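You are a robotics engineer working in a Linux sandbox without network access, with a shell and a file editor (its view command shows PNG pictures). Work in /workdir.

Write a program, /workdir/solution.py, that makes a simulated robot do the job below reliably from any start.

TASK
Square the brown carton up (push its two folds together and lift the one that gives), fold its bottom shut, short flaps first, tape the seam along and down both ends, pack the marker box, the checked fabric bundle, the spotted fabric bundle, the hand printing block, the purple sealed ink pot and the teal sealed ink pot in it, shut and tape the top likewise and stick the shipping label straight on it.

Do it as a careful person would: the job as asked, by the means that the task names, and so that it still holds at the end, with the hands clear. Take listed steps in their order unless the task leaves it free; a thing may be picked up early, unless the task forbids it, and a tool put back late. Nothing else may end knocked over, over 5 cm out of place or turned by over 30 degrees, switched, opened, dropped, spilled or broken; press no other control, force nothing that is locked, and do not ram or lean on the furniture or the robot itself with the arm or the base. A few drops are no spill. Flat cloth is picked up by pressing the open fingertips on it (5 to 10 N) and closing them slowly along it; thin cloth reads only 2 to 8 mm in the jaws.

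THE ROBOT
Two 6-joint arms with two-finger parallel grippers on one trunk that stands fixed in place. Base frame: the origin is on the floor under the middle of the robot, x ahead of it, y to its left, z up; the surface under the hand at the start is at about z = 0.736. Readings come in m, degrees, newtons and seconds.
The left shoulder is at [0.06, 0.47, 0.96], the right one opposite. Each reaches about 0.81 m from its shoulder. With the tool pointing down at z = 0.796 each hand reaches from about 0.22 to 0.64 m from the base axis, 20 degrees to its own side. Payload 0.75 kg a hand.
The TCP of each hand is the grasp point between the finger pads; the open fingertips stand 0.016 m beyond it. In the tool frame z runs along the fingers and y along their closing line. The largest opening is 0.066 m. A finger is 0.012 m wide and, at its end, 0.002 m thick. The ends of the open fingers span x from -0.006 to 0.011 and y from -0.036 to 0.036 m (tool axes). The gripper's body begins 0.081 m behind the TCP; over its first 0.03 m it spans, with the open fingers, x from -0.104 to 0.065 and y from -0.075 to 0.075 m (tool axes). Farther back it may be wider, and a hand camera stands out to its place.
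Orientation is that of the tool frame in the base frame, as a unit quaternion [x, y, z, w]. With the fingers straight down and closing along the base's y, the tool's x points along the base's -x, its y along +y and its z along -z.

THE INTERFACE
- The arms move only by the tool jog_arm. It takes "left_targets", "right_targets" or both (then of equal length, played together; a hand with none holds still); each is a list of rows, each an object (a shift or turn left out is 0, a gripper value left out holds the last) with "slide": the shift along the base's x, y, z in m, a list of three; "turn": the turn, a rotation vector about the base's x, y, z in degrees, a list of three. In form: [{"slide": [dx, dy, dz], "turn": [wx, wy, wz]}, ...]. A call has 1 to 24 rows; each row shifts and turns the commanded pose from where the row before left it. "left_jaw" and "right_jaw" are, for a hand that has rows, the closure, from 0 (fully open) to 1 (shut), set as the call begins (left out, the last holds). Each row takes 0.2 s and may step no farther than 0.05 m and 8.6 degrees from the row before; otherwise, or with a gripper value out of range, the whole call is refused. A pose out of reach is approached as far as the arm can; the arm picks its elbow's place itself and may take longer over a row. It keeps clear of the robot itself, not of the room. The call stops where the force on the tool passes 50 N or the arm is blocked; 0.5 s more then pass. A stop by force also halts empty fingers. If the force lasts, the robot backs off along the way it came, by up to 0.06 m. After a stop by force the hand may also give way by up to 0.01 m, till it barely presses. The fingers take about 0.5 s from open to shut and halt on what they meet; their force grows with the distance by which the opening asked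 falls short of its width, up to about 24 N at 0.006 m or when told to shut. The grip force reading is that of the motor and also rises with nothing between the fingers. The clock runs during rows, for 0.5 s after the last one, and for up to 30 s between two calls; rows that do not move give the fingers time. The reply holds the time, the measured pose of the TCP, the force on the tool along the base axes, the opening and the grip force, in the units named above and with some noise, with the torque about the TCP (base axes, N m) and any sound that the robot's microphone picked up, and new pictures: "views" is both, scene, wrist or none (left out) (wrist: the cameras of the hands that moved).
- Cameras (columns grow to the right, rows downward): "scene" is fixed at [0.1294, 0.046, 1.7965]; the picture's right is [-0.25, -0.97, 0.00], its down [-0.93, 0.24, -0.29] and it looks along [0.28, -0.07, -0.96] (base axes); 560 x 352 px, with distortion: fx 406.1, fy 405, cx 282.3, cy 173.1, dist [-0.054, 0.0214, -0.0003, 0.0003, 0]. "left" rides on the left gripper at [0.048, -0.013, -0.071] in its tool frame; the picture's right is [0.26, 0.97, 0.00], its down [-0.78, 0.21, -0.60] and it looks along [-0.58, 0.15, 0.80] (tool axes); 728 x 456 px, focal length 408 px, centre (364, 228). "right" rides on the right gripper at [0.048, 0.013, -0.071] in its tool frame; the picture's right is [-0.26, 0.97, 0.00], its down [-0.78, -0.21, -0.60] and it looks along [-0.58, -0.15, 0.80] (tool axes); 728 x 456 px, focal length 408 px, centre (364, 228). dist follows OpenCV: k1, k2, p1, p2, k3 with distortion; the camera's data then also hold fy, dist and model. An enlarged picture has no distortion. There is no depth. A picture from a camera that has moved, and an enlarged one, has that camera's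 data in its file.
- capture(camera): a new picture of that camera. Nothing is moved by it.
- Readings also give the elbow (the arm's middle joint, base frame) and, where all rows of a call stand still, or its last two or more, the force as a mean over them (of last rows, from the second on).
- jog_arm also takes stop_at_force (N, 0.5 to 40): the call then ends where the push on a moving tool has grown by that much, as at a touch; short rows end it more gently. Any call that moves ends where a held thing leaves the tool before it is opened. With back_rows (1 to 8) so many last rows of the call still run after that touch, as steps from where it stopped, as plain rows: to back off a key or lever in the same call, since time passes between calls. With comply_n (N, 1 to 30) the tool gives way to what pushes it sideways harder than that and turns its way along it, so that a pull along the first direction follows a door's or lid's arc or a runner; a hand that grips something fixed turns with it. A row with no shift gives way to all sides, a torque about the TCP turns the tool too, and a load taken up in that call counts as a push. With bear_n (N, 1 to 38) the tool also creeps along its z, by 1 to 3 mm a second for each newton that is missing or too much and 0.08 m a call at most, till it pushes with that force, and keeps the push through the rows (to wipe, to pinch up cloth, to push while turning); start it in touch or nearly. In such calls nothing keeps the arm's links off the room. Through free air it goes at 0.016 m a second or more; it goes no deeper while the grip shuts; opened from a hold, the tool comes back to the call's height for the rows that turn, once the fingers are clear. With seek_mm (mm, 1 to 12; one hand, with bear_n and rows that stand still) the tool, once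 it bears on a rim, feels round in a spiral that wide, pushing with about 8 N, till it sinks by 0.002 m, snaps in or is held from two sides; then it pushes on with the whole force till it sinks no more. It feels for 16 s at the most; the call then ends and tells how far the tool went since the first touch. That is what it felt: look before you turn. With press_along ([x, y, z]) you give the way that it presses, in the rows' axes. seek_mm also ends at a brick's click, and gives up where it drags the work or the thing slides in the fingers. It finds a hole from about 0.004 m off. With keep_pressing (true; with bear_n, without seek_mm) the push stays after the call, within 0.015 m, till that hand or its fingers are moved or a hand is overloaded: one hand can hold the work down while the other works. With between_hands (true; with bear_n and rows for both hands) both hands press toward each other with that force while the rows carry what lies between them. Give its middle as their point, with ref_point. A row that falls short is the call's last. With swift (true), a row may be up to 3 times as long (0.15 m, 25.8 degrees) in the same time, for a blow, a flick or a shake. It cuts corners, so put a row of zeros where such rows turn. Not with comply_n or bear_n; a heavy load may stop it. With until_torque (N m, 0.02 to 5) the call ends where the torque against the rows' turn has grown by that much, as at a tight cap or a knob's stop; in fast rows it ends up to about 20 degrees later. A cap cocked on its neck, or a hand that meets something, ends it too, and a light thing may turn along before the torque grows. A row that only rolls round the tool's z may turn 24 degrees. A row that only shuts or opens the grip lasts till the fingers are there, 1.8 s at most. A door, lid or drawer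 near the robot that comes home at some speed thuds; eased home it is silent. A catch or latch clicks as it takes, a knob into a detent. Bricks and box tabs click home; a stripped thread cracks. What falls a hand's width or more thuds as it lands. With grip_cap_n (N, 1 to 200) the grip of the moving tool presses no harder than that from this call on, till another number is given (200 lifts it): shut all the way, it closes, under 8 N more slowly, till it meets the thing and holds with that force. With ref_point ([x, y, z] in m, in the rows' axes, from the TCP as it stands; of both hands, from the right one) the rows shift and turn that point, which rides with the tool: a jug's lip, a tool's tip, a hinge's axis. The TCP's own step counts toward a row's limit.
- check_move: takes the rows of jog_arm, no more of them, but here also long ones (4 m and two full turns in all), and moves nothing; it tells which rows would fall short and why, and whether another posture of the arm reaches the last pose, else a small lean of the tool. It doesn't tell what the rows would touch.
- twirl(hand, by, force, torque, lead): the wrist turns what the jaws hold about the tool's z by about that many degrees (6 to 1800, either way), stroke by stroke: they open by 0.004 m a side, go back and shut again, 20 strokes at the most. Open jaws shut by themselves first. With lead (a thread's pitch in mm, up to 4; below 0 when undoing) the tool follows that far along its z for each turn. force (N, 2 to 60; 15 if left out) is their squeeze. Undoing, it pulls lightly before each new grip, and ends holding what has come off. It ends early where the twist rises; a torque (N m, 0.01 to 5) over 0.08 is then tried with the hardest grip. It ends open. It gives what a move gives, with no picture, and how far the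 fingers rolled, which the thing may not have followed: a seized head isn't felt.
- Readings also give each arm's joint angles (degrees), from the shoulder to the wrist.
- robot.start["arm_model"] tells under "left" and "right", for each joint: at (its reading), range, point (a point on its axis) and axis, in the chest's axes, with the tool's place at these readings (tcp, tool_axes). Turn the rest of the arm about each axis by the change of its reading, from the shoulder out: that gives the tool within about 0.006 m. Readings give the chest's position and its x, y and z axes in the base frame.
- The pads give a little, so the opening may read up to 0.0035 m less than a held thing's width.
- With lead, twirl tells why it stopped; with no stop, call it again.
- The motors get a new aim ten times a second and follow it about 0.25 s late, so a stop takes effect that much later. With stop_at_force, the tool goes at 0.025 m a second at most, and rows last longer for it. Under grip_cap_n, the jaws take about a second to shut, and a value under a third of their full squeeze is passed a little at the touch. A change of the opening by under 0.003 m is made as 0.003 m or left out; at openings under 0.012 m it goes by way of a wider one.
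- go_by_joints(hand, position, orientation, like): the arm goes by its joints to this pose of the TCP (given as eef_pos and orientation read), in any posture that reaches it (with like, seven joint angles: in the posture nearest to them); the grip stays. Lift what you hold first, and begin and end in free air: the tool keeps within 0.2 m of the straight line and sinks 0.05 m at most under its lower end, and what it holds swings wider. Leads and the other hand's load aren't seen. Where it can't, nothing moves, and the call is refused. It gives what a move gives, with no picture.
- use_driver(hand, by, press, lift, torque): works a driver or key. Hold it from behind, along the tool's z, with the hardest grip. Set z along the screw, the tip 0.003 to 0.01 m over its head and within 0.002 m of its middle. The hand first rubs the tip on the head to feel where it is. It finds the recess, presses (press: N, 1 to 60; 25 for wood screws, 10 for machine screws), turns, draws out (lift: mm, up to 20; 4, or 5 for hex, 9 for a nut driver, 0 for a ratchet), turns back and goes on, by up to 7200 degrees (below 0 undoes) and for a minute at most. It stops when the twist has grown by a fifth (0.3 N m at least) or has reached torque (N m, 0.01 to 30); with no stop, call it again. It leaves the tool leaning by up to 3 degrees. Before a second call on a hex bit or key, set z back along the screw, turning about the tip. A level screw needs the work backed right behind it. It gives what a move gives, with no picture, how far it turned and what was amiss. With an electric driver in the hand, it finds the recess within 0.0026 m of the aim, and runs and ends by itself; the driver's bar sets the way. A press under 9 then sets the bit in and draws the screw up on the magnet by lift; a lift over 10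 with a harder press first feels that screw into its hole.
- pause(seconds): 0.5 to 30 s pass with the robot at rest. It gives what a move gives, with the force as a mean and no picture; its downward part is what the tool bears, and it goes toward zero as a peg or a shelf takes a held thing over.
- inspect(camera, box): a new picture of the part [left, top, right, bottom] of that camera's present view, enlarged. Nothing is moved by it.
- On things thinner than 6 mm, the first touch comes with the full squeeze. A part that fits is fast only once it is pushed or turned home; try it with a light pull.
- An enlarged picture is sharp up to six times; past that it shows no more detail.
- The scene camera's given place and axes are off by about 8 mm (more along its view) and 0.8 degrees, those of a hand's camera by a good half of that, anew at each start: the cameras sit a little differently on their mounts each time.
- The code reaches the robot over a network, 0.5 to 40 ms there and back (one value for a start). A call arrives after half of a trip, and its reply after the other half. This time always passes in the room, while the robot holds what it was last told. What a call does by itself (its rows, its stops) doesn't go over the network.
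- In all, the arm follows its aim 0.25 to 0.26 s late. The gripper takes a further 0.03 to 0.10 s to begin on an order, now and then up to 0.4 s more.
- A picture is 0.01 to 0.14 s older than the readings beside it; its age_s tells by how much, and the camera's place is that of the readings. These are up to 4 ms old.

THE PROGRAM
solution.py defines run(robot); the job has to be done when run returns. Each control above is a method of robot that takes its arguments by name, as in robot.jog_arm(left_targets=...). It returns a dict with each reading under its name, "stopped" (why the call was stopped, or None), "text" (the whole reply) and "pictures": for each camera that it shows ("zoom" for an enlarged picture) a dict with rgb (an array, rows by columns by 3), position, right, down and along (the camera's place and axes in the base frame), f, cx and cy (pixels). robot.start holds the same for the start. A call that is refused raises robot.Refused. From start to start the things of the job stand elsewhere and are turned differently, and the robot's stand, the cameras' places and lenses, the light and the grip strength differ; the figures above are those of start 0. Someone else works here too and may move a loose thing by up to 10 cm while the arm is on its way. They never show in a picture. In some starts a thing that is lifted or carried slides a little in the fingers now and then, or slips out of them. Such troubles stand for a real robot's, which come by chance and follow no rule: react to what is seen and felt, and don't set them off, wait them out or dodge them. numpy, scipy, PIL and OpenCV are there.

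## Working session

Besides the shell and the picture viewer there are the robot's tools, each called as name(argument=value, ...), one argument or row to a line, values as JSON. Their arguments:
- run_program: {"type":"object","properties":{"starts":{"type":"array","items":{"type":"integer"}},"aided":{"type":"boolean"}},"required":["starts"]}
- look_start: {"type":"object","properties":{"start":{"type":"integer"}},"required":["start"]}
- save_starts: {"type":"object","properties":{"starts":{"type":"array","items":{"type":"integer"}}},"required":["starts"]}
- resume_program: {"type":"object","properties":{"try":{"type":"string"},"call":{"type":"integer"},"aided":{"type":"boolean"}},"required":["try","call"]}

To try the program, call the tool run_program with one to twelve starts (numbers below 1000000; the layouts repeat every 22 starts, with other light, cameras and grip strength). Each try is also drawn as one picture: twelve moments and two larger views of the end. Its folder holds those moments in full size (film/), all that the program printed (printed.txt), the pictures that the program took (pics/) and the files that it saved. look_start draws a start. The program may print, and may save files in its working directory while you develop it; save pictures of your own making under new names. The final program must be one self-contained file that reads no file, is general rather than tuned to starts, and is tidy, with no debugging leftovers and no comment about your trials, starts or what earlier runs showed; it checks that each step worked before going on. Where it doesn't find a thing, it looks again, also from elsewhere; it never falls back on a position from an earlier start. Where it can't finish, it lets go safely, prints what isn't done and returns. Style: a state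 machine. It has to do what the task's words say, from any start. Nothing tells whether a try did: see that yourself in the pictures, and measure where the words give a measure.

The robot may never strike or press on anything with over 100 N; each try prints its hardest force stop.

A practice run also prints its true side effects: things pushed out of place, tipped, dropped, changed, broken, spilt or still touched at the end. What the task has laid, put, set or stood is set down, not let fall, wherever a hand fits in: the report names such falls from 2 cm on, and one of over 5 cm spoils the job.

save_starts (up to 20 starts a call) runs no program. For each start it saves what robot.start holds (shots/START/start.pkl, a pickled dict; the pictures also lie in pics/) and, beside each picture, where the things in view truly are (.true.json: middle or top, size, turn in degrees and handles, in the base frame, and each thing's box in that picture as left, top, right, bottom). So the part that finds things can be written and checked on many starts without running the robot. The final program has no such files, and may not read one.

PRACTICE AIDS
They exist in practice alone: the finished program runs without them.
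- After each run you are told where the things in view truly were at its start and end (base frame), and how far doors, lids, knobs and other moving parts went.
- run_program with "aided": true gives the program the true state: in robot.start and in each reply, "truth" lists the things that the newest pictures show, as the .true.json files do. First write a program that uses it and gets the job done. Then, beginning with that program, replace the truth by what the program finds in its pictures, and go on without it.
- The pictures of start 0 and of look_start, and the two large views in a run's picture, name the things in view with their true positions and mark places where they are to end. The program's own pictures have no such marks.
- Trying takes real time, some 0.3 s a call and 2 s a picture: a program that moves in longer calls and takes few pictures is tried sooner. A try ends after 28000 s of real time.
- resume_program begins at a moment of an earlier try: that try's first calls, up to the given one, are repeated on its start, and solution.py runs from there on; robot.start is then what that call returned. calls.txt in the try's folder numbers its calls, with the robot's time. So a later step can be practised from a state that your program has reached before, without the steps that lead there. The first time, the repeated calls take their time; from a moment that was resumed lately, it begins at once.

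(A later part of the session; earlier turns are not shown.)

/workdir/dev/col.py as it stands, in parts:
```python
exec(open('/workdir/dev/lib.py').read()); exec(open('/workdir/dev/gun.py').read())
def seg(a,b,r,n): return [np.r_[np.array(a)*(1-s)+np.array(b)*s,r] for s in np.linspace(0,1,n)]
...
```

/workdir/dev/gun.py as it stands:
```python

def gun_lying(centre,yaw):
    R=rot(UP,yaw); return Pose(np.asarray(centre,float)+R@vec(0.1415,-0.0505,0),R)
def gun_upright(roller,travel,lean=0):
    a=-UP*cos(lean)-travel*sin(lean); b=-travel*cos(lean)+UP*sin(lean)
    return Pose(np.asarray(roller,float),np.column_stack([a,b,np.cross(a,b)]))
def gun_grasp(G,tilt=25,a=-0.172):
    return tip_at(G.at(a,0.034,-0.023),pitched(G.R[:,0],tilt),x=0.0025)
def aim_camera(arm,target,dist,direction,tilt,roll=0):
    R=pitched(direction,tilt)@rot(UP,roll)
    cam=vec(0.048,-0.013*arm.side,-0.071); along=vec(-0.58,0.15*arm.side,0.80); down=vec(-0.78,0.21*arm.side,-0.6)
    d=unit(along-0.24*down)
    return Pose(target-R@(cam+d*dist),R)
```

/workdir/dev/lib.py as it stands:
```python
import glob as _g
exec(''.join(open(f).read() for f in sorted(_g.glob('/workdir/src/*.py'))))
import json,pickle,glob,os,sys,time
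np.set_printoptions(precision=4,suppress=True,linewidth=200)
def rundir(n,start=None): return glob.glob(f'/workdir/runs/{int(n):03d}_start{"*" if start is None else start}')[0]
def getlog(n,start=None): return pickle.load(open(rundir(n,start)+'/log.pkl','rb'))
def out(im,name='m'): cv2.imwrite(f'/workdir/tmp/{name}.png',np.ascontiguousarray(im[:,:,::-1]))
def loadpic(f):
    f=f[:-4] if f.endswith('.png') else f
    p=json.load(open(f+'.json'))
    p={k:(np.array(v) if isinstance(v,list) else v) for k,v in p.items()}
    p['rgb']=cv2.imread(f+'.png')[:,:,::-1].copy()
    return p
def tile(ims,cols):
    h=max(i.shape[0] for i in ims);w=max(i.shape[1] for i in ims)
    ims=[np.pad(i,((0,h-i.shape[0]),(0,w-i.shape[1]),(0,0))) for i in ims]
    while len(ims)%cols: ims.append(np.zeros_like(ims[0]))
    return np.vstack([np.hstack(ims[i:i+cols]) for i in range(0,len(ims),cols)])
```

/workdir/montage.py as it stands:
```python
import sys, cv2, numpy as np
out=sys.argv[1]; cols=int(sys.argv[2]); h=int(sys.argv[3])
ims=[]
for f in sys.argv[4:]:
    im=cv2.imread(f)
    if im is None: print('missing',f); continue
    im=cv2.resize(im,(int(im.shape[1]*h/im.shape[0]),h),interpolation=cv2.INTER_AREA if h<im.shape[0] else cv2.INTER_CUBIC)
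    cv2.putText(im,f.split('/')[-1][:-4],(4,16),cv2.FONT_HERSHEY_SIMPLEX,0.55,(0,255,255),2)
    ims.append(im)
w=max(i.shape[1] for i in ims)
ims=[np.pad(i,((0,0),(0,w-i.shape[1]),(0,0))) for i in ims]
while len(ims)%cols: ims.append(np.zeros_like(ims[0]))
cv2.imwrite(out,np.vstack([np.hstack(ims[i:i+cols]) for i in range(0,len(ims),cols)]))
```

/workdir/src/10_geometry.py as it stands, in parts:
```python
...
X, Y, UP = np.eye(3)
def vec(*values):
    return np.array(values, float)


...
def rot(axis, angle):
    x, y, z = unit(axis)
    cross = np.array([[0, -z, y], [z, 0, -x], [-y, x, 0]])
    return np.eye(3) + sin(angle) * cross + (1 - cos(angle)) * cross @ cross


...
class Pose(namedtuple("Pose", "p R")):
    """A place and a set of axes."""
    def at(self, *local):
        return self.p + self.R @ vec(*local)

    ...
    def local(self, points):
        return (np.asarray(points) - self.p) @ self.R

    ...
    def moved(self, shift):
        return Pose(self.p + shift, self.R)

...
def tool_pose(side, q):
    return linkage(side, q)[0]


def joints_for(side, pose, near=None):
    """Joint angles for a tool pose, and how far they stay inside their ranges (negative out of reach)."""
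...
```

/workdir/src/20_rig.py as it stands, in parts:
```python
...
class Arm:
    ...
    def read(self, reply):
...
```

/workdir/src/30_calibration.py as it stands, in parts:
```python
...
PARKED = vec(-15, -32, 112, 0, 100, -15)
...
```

```bash
cd /workdir; python3 montage.py tmp/m.png 4 270 runs/047_start0/s*.png runs/049_start0/s*both.png runs/049_start0/s*_42.png runs/051_start0/s143_fork.png runs/051_start0/s151_b90.png runs/051_start0/s157_out.png runs/051_start0/s168_held.png runs/062_start0/s293_done.png; ls runs/047_start0/*.png; cat runs/051_start0/printed.txt | tail -50
```

```text
runs/047_start0/film.png
runs/047_start0/s099_first.png
runs/047_start0/s104_off.png
runs/047_start0/s111_again.png
runs/047_start0/s113_pinch.png
runs/047_start0/s122_second.png
runs/047_start0/s127_both.png
[ 0.3991 -0.1051  0.736 ] 16.0 90.7
143 fork th 90.7 [0.316, -0.13, 0.872] -74.0 90 bb=2 lb=90 fb=42 rb=87 ft=-0
    box [0. 0.] 0
[ 19.4311  39.6281  58.7704  55.631   82.5126 -95.1374]
144 15 1.10 [-2. -5. -3.] [ 10.   5. -16.]
145 30 0.98 [-1. -4. -2.] [ 12.   5. -15.]
146 45 0.85 [ 0. -4. -0.] [ 10.   4. -14.]
147 b45 th 90.8 [0.314, -0.131, 0.873] -79.0 90 bb=37 lb=89 fb=42 rb=88
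    box [-2. -8.] -5
148 60 0.76 [ 1. -4.  3.] [  7.   2. -10.]
149 75 0.75 [ 0. -2. -1.] [ 5.  2. -9.]
150 90 0.69 [-2. -1. -1.] [ 2.  0. -6.]
151 b90 th 90.8 [0.312, -0.132, 0.873] -79.0 90 rb=90 bb=90 lb=90 fb=40
    box [-5. -8.] -5
152 press l [ 0.304 -0.051  0.938] e [ 0.7 -1.1 -1.3] [-0.2 -0.5 -0.4] F [ 3. -4. -2.] op 3.4
152 press r [ 0.44  -0.158  0.94 ] e [-0.8 -1.5 -1.7] [-0.1  0.1  0. ] F [-2. -2. 18.] op 0.0
155 open th 90.8 [0.314, -0.131, 0.872] -79.0 90 rb=90 bb=90 fb=21 lb=90
    box [-2. -8.] -5
157 out th 90.8 [0.314, -0.131, 0.872] -79.0 90 rb=90 bb=90 fb=21 lb=90
    box [-2. -8.] -5
[ 61.6378  26.8646  69.1692   9.1201  50.2779 -16.0048]
159 30 0.70 [ 5. -1. -0.]
160 45 0.63 [ 0. -1.  3.]
161 f45 th 90.8 [0.32, -0.13, 0.872] -79.0 90 rb=90 bb=90 fb=39 lb=90
    box [ 4. -9.] -5
162 60 1.10 [ 4. -1. -4.]
163 75 0.99 [ 1. -0. -7.]
164 90 0.82 [-2. -1. -0.]
165 f90 th 90.8 [0.321, -0.13, 0.872] -79.0 90 lb=90 rb=90 bb=90 fb=90
    box [ 5. -9.] -5
168 held th 90.8 [0.321, -0.13, 0.872] -79.0 90 lb=90 fb=90 bb=90 rb=90
    box [ 5. -9.] -5
168 held l [ 0.382 -0.051  0.944] e [-1.3 -1.  -0.2] [ 0.1 -0.  -0.4] F [-2.  1. 17.] op 36.0
```

View /workdir/tmp/m.png

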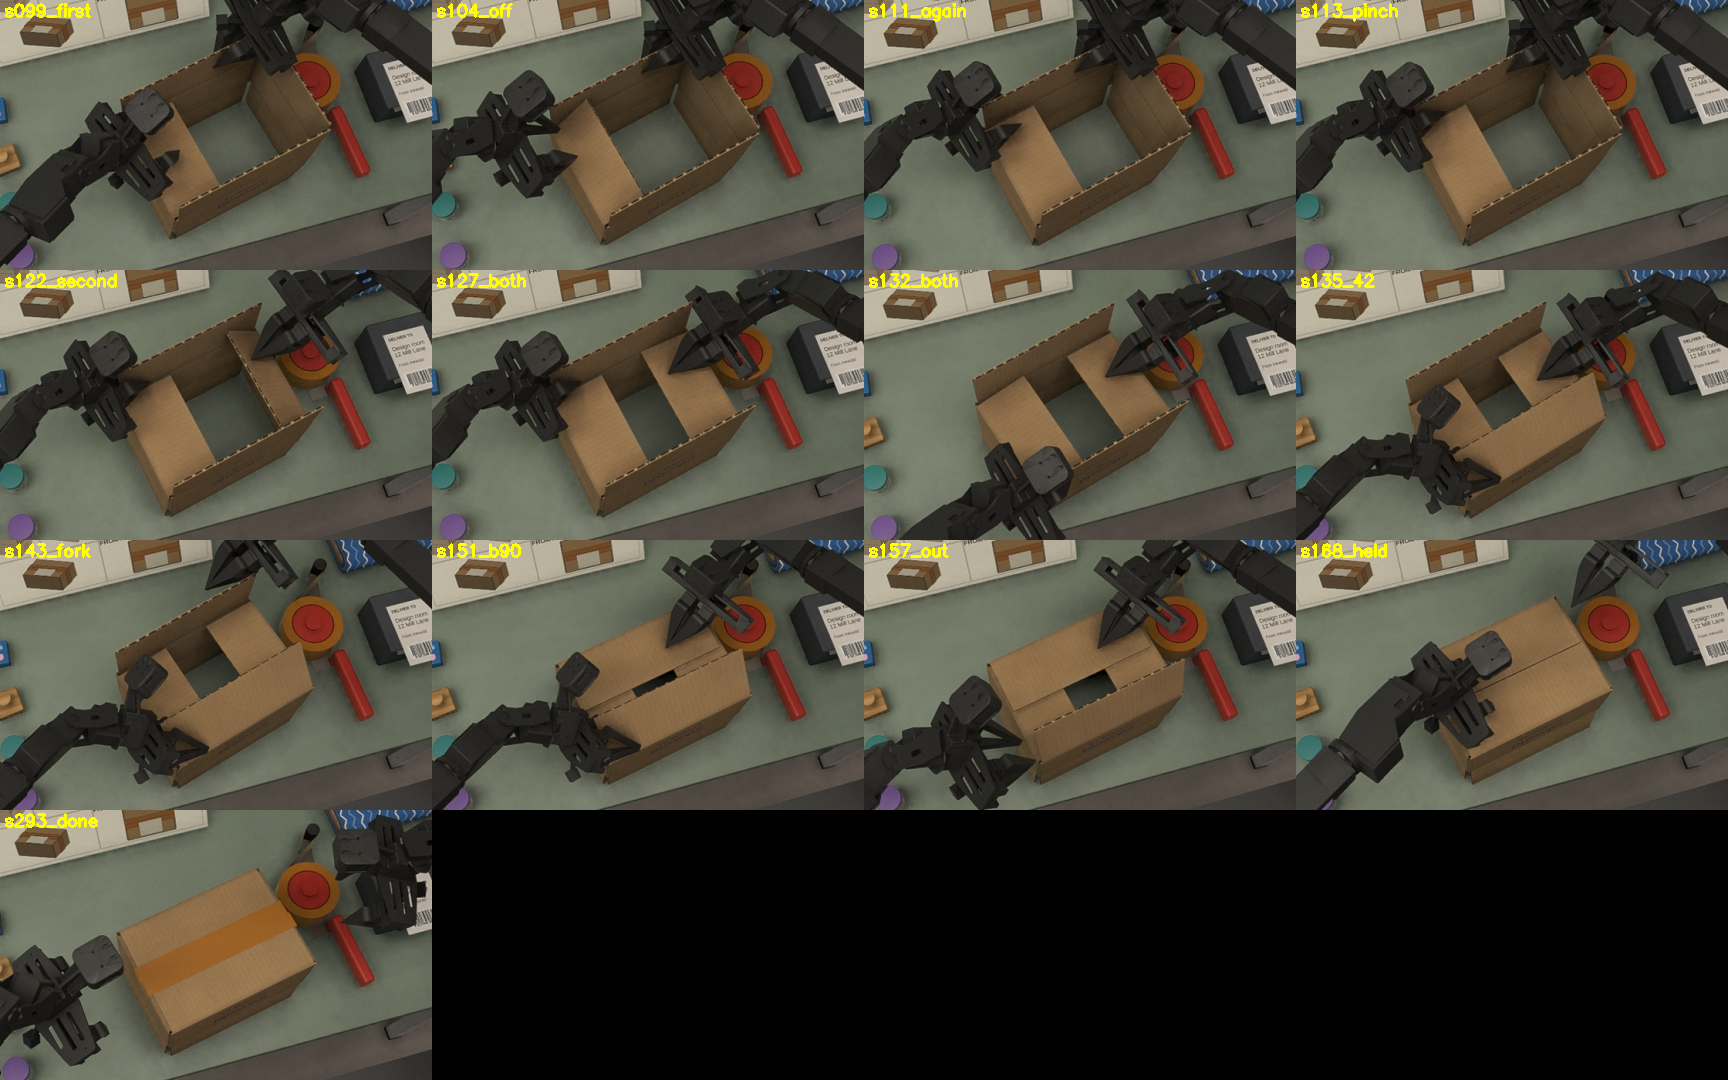

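```bash
cd /workdir; python3 montage.py tmp/m.png 3 390 runs/063_start1/s04*.png runs/063_start3/s04*.png runs/063_start4/s04*.png; ls runs/063_start1/pics | head -80 | tr '\n' ' '
```

```text
000_left.json 000_left.png 000_right.json 000_right.png 000_scene.json 000_scene.png 005_left.json 005_left.png 005_right.json 005_right.png 007_left.json 007_left.png 007_right.json 007_right.png 010_left.json 010_left.png 010_right.json 010_right.png 012_left.json 012_left.png 012_right.json 012_right.png 015_left.json 015_left.png 015_right.json 015_right.png 017_left.json 017_left.png 017_right.json 017_right.png 020_left.json 020_left.png 020_right.json 020_right.png 024_left.json 024_left.png 024_right.json 024_right.png 026_left.json 026_left.png 026_right.json 026_right.png 029_left.json 029_left.png 029_right.json 029_right.png 032_left.json 032_left.png 032_right.json 032_right.png 034_left.json 034_left.png 034_right.json 034_right.png 038_left.json 038_left.png 038_right.json 038_right.png 041_left.json 041_left.png 041_right.json 041_right.png 043_zoom.json 043_zoom.png 044_zoom.json 044_zoom.png 045_zoom.json 045_zoom.png 046_zoom.json 046_zoom.png 047_zoom.json 047_zoom.png 048_zoom.json 048_zoom.png 049_zoom.json 049_zoom.png 050_zoom.json 050_zoom.png 051_zoom.json 051_zoom.png 
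```

View /workdir/tmp/m.png

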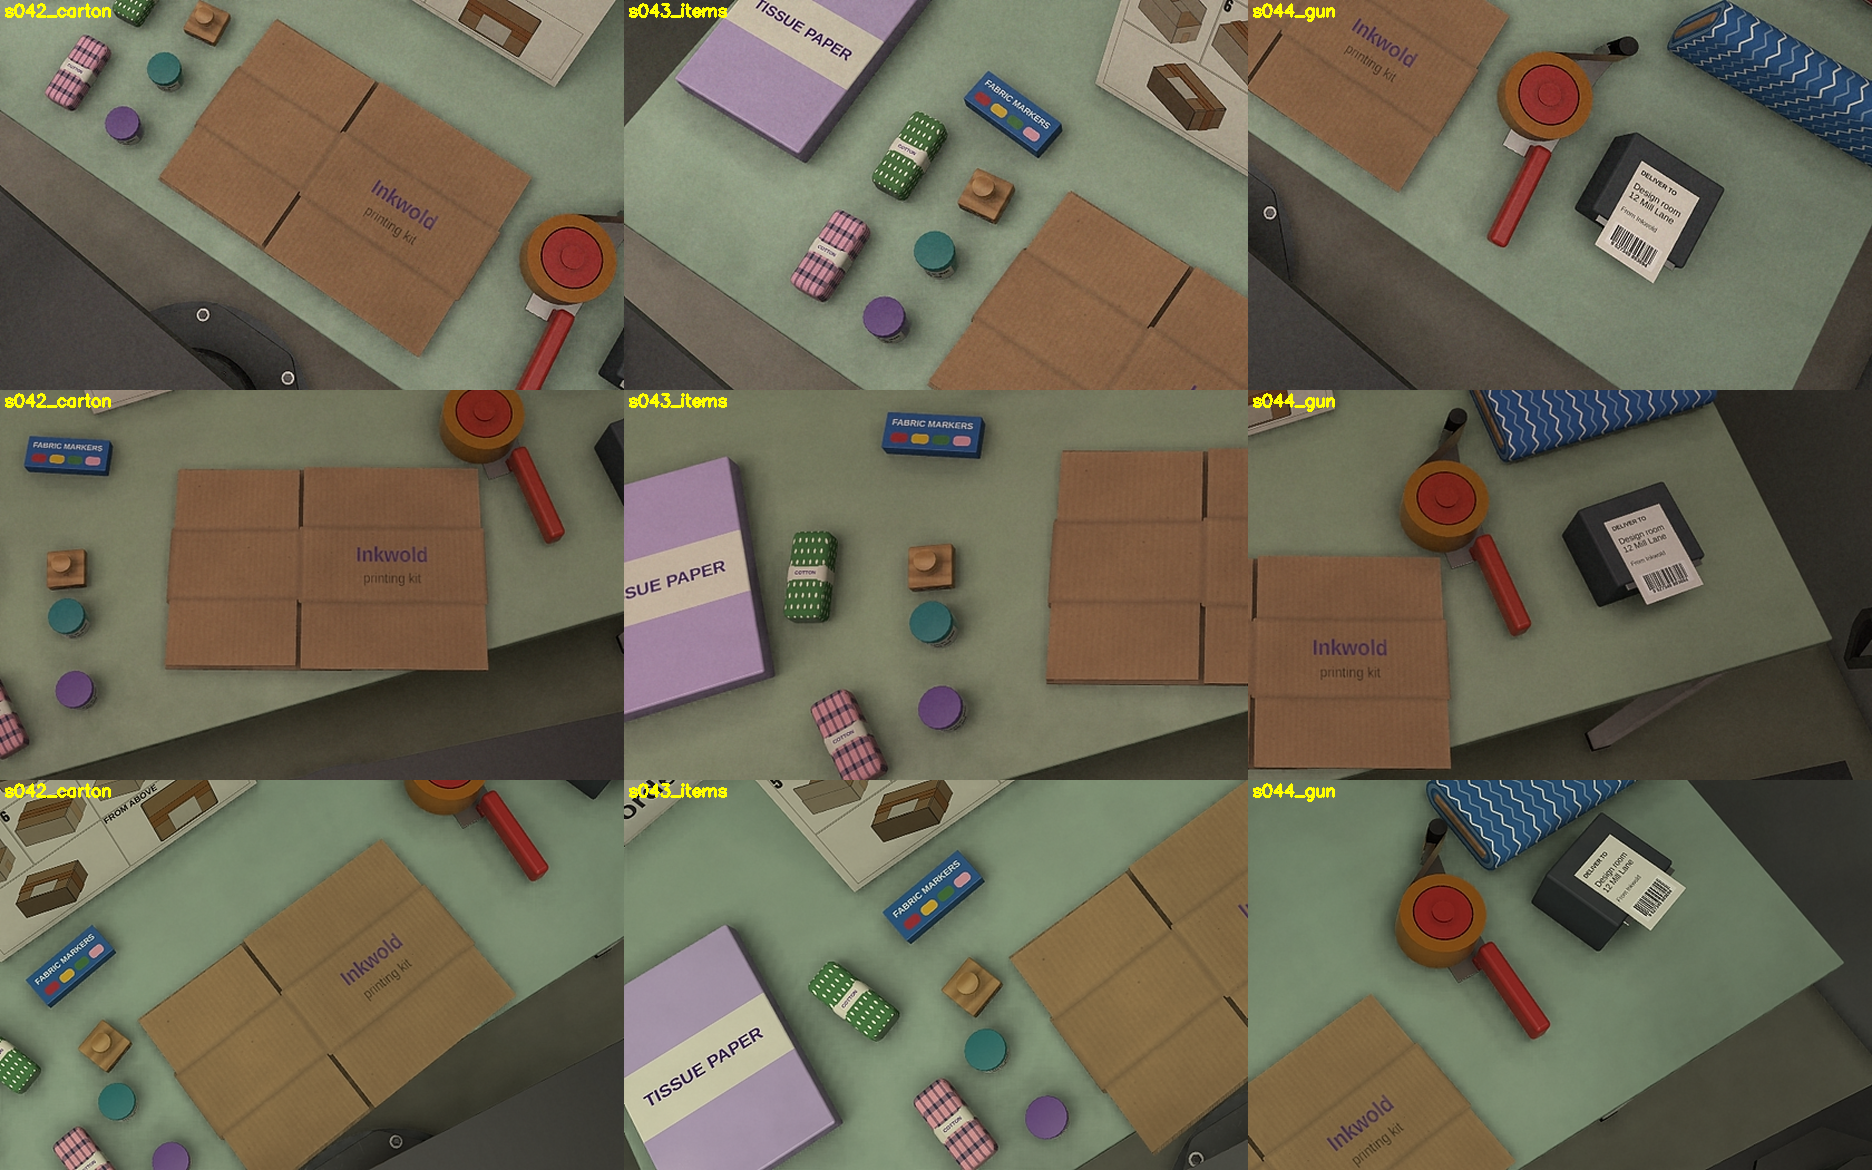

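```bash
cd /workdir; python3 - <<'E'
exec(open('dev/lib.py').read())
import re,collections
c=collections.Counter(); ex={}
for f in sorted(glob.glob('runs/*/log.pkl')):
    try: L=pickle.load(open(f,'rb'))
    except Exception as e: continue
    for e in L:
        r=e.get('r') if isinstance(e,dict) else None
        if not r: continue
        if r.get('stopped'): k=re.sub(r'[-\d.]+','#',r['stopped']); c[k]+=1; ex[k]=(f,e.get('n'),r['stopped'])
        for line in (r.get('text') or '').split('\n'):
            if 'short' in line or 'clear' in line: k=re.sub(r'[-\d.]+','#',line)[:120]; c[k]+=1; ex[k]=(f,e.get('n'),line)
for k in c: print(c[k],ex[k])
L=getlog(63,1); print(L[5]['r'].keys()); print(L[5]['r']['text'][:600])
print(tool_pose(1,PARKED))
E
grep -l "left the" runs/*/printed.txt; cat runs/063_start*/printed.txt | cut -c1-150 | head -60
```

```text
1 ('runs/004_start0/log.pkl', 1, 'right hand would fall short: row 1 (row 1: the arm is stretched; short by 0.407 m and 0.0 degrees; no clear posture reaches the last pose from here)')
2 ('runs/010_start0/log.pkl', 16, 'stopped in row 6 (left hand): the force on the tool passed its limit at 68 N (the readings are from after the stop); the commanded pose is now the measured one')
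1 ('runs/020_start0/log.pkl', 12, 'stopped in row 1 (left hand): the arm was blocked (hand on something outside); the commanded pose is now the measured one')
8 ('runs/063_start3/log.pkl', 55, 'stopped in row 1 (right hand): the force on the tool passed its limit at 50 N (the readings are from after the stop); the commanded pose is now the measured one')
3 ('runs/030_start0/log.pkl', 70, "right hand out of reach, approached as far as the arm can: row 4 (row 4: the arm would meet the robot's body; short by 0.014 m and 0.0 degrees)")
2 ('runs/030_start0/log.pkl', 80, "right hand out of reach, approached as far as the arm can: row 1 (row 1: the arm can't take that pose from this posture; short by 0.005 m and 2.0 degrees)")
4 ('runs/063_start2/log.pkl', 82, 'stopped in row 1 (right hand): the held thing left the tool; the commanded pose is now the measured one')
2 ('runs/069_start0/log.pkl', 319, 'right hand out of reach, approached as far as the arm can: row 1 (row 1: joint 5 at its end (1 is at the shoulder); short by 0.005 m and 7.0 degrees)')
dict_keys(['stopped', 'text', 'clock', 'left_eef_pos', 'left_orientation', 'left_ft_force', 'left_mean force', 'left_ft_torque', 'left_opening', 'left_grip_force', 'left_joint angles', 'left_elbow', 'right_eef_pos', 'right_orientation', 'right_ft_force', 'right_mean force', 'right_ft_torque', 'right_opening', 'right_grip_force', 'right_joint angles', 'right_elbow', "left joints allow a turn about the tool's z of", "right joints allow a turn about the tool's z of", 'chest position', 'chest axes', 'truth'])
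clock: 10.6
left_eef_pos: [0.4006, 0.3205, 0.9632]
left_orientation: [-0.268, 0.745, -0.6, 0.116]
left_ft_force: [8.2, 1.7, -5.1]
left_mean force: [8.13, 1.99, -4.84]
left_ft_torque: [-0.14, -0.05, -0.24]
left_opening: 0.066
left_grip_force: 0.0
left_joint angles: [-3.9, 1.7, 0.0, 142.9, 103.7, 62.7, -45.5]
left_elbow: [0.128, 0.4751, 1.2581]
right_eef_pos: [0.4015, -0.3215, 0.9618]
right_orientation: [0.269, 0.743, 0.602, 0.116]
right_ft_force: [8.5, -2.3, -6.2]
right_mean force: [8.25, -1.71, -6.14]
right_ft_torque: [0.15, -0.07, 0.17]
right_opening: 0.066
right_grip_force: 0.2
right_joint a
Pose(p=array([0.241 , 0.5185, 1.0986]), R=array([[-1., -0.,  0.],
       [ 0.,  1.,  0.],
       [-0.,  0., -1.]]))
runs/042_start0/printed.txt
runs/061_start0/printed.txt
runs/063_start2/printed.txt
cal 6.5 s [136 252 118 171 135 155 111 187  51 113 101  78 147 112 126 189  95  95  55  72 251 121 213  94 238 233  56  34  83  54  55  33  58  13  15
[ 0.6  0.4 -0.2 -1.8 -0.5  4.5] [-0.2  0.1  0.2  0.5 -0.5 -1.9]
gun [0.513, -0.316, 0.763] 9.0 0 label [0.492, -0.471, 0.809] -85.0 carton [0.454, 0.067, 0.736] -85.0
12 -0.178 op 21.7 21.7 F 33.0 tilt 25 yaw 1.0 [  6.   1. -14.]
25 -0.172 op 21.7 21.7 F 33.0 tilt 14 yaw 0.0 [ -0.   1. -10.]
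-12 -0.186 op 22.0 21.7 F 32.8 tilt 38 yaw 0.0 [  3.   0. -33.]
40 -0.168 op 21.7 21.7 F 33.5 tilt 1 yaw 0.0 [-1.  1. -2.]
cal 4.1 s [162 161 174 151 158  99 138 108  51  80  84  70 157 103 157 125  64  94  40  85 157 105 187  66 240 165  46  16  91  44  48  32  61   8   0
[-1.7 -0.2  0.   3.3 -0.4 -4.4] [ 0.7  0.3 -0.6 -0.9 -1.9  0.8]
gun [0.514, -0.323, 0.763] 7.0 0 label [0.488, -0.478, 0.809] -87.0 carton [0.464, 0.062, 0.736] -87.0
12 -0.178 op 21.7 21.7 F 32.9 tilt 1 yaw 1.0 [-2. -0. -0.]
25 -0.172 op 21.7 21.7 F 33.2 tilt 12 yaw 0.0 [ 3. -1. -8.]
82 STOPPED stopped in row 1 (right hand): the held thing left the tool; the commanded pose is now the measured one
-12 -0.186 op 21.7 0.0 F 24.8 tilt 0 yaw -1.0 [-14.  -8. -52.]
85 STOPPED stopped in row 5 (right hand): the force on the tool passed its limit at 58 N (the readings are from after the stop); the commanded pose is
40 -0.168 op 21.7 21.7 F 33.3 tilt 4 yaw 0.0 [ 2. -0.  2.]
cal 4.8 s [208 241 146 140 181 159 136 213  87 149  92 101 213 133 181 204 107  93  64  95 265  74 308  68 320 281  44  57  55  47  29   0  62  15   0
[ 0.6  0.2 -0.2 -0.6 -1.   0.1] [-2.4 -0.6  0.5  5.9  0.1 -2.9]
gun [0.558, -0.278, 0.77] 8.0 0 label [0.462, -0.485, 0.816] -81.0 carton [0.456, 0.062, 0.742] -102.0
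12 -0.178 op 21.8 21.8 F 27.5 tilt 1 yaw 0.0 [ 1.  2. -1.]
55 STOPPED stopped in row 1 (right hand): the force on the tool passed its limit at 50 N (the readings are from after the stop); the commanded pose is
25 -0.172 op 22.1 22.0 F 27.6 tilt 3 yaw 1.0 [ 1.  1. -3.]
-12 -0.186 op 21.8 21.7 F 27.2 tilt 12 yaw 0.0 [ 11.   3. -10.]
40 -0.168 op 22.4 22.2 F 26.7 tilt 1 yaw 3.0 [ 2.  4. -4.]
cal 6.7 s [219 194 271  87 265 122 210 156 138 114 174 110 249  79 202 198 144  79  51 147 354 101 339  50 381  53  75   6 108  14  40  24  60  16   0
[-0.2  0.3 -0.2  0.8  1.   0.3] [-0.6  0.   0.4  1.8 -0.3 -2.4]
gun [0.56, -0.301, 0.76] 4.0 0 label [0.523, -0.508, 0.807] -67.0 carton [0.362, 0.085, 0.733] -79.0
12 -0.178 op 21.9 21.9 F 32.7 tilt 26 yaw 0.0 [  4.   1. -16.]
25 -0.172 op 21.9 21.9 F 32.7 tilt 14 yaw 1.0 [ 2.  1. -7.]
-12 -0.186 op 21.6 21.6 F 33.0 tilt 36 yaw 0.0 [  8.   0. -30.]
40 -0.168 op 21.9 21.9 F 33.0 tilt 1 yaw 1.0 [ 0.  0. -1.]
```

```bash
cd /workdir; cat > dev/lay.py <<'E'
import json
def layout(n):
    out={}
    for cam in ('scene','left','right'):
        t=json.load(open(f'/workdir/shots/{n}/pics/000_{cam}.true.json'))
        for x in (t if isinstance(t,list) else t['things']):
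            if x['name']=='sealed ink pot':
                out.setdefault('pots',{})[tuple(x['centre'])]=x
            else: out[x['name']]=x
    return out
E
python3 - <<'E'
exec(open('dev/lib.py').read());exec(open('dev/lay.py').read());exec(open('dev/gun.py').read())
for n in range(20):
    l=layout(n); g=l.get('red tape gun'); c=l['brown carton']; b=l.get('shipping label')
    s=f"{n} c{c['centre'][:2]} {c['yaw']+90:.0f} "
    if g:
        G=gun_lying(g['centre'],g['yaw']); T=gun_grasp(G,39,-0.17)
        s+=f"g{g['centre'][:2]} {g['yaw']:.0f} {joints_for(-1,T,vec(20,20,140,30,-25,-10))[0].round()} {joints_for(-1,T.moved(UP*0.05),vec(20,20,140,30,-25,-10))[0].round()[3:]}"
        C=Pose(np.array(c['centre']),rot(UP,c['yaw']+90)); s+=f" rel {C.local(G.at(-0.1045,0.059,0))[:2].round(3)}"
    if b: s+=f" lab {b['centre'][:2]} {b['yaw']+90:.0f}"
    print(s)
E
python3 montage.py tmp/m.png 5 240 $(for i in $(seq 0 19); do echo shots/$i/pics/000_scene.png; done)
```

```text
0 c[0.433, 0.046] 0  lab [0.425, -0.494] 0
1 c[0.454, 0.067] 5  lab [0.492, -0.471] 5
2 c[0.464, 0.062] 3  lab [0.488, -0.478] 3
3 c[0.456, 0.062] -12  lab [0.462, -0.485] 9
4 c[0.362, 0.085] 11  lab [0.523, -0.508] 23
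5 c[0.456, 0.044] -1  lab [0.44, -0.496] -1
6 c[0.458, 0.027] -5  lab [0.404, -0.51] -5
7 c[0.445, 0.024] -3  lab [0.413, -0.515] -3
8 c[0.433, 0.107] 6  lab [0.483, -0.431] 6
9 c[0.428, 0.06] 16  lab [0.428, -0.524] 14
10 c[0.443, 0.031] -17  lab [0.402, -0.558] 3
11 c[0.414, 0.019] -14  lab [0.339, -0.547] -14
12 c[0.443, 0.05] -5  lab [0.4, -0.496] -9
13 c[0.461, 0.088] 8  lab [0.616, -0.44] -21
14 c[0.394, 0.055] 11  lab [0.498, -0.502] 1
15 c[0.468, 0.003] -6  lab [0.41, -0.534] -6
16 c[0.451, 0.045] -2  lab [0.429, -0.495] -2
17 c[0.421, -0.04] 6  lab [0.41, -0.586] 23
18 c[0.445, 0.008] -5  lab [0.39, -0.529] -5
19 c[0.453, 0.072] 1  lab [0.459, -0.468] 1
```

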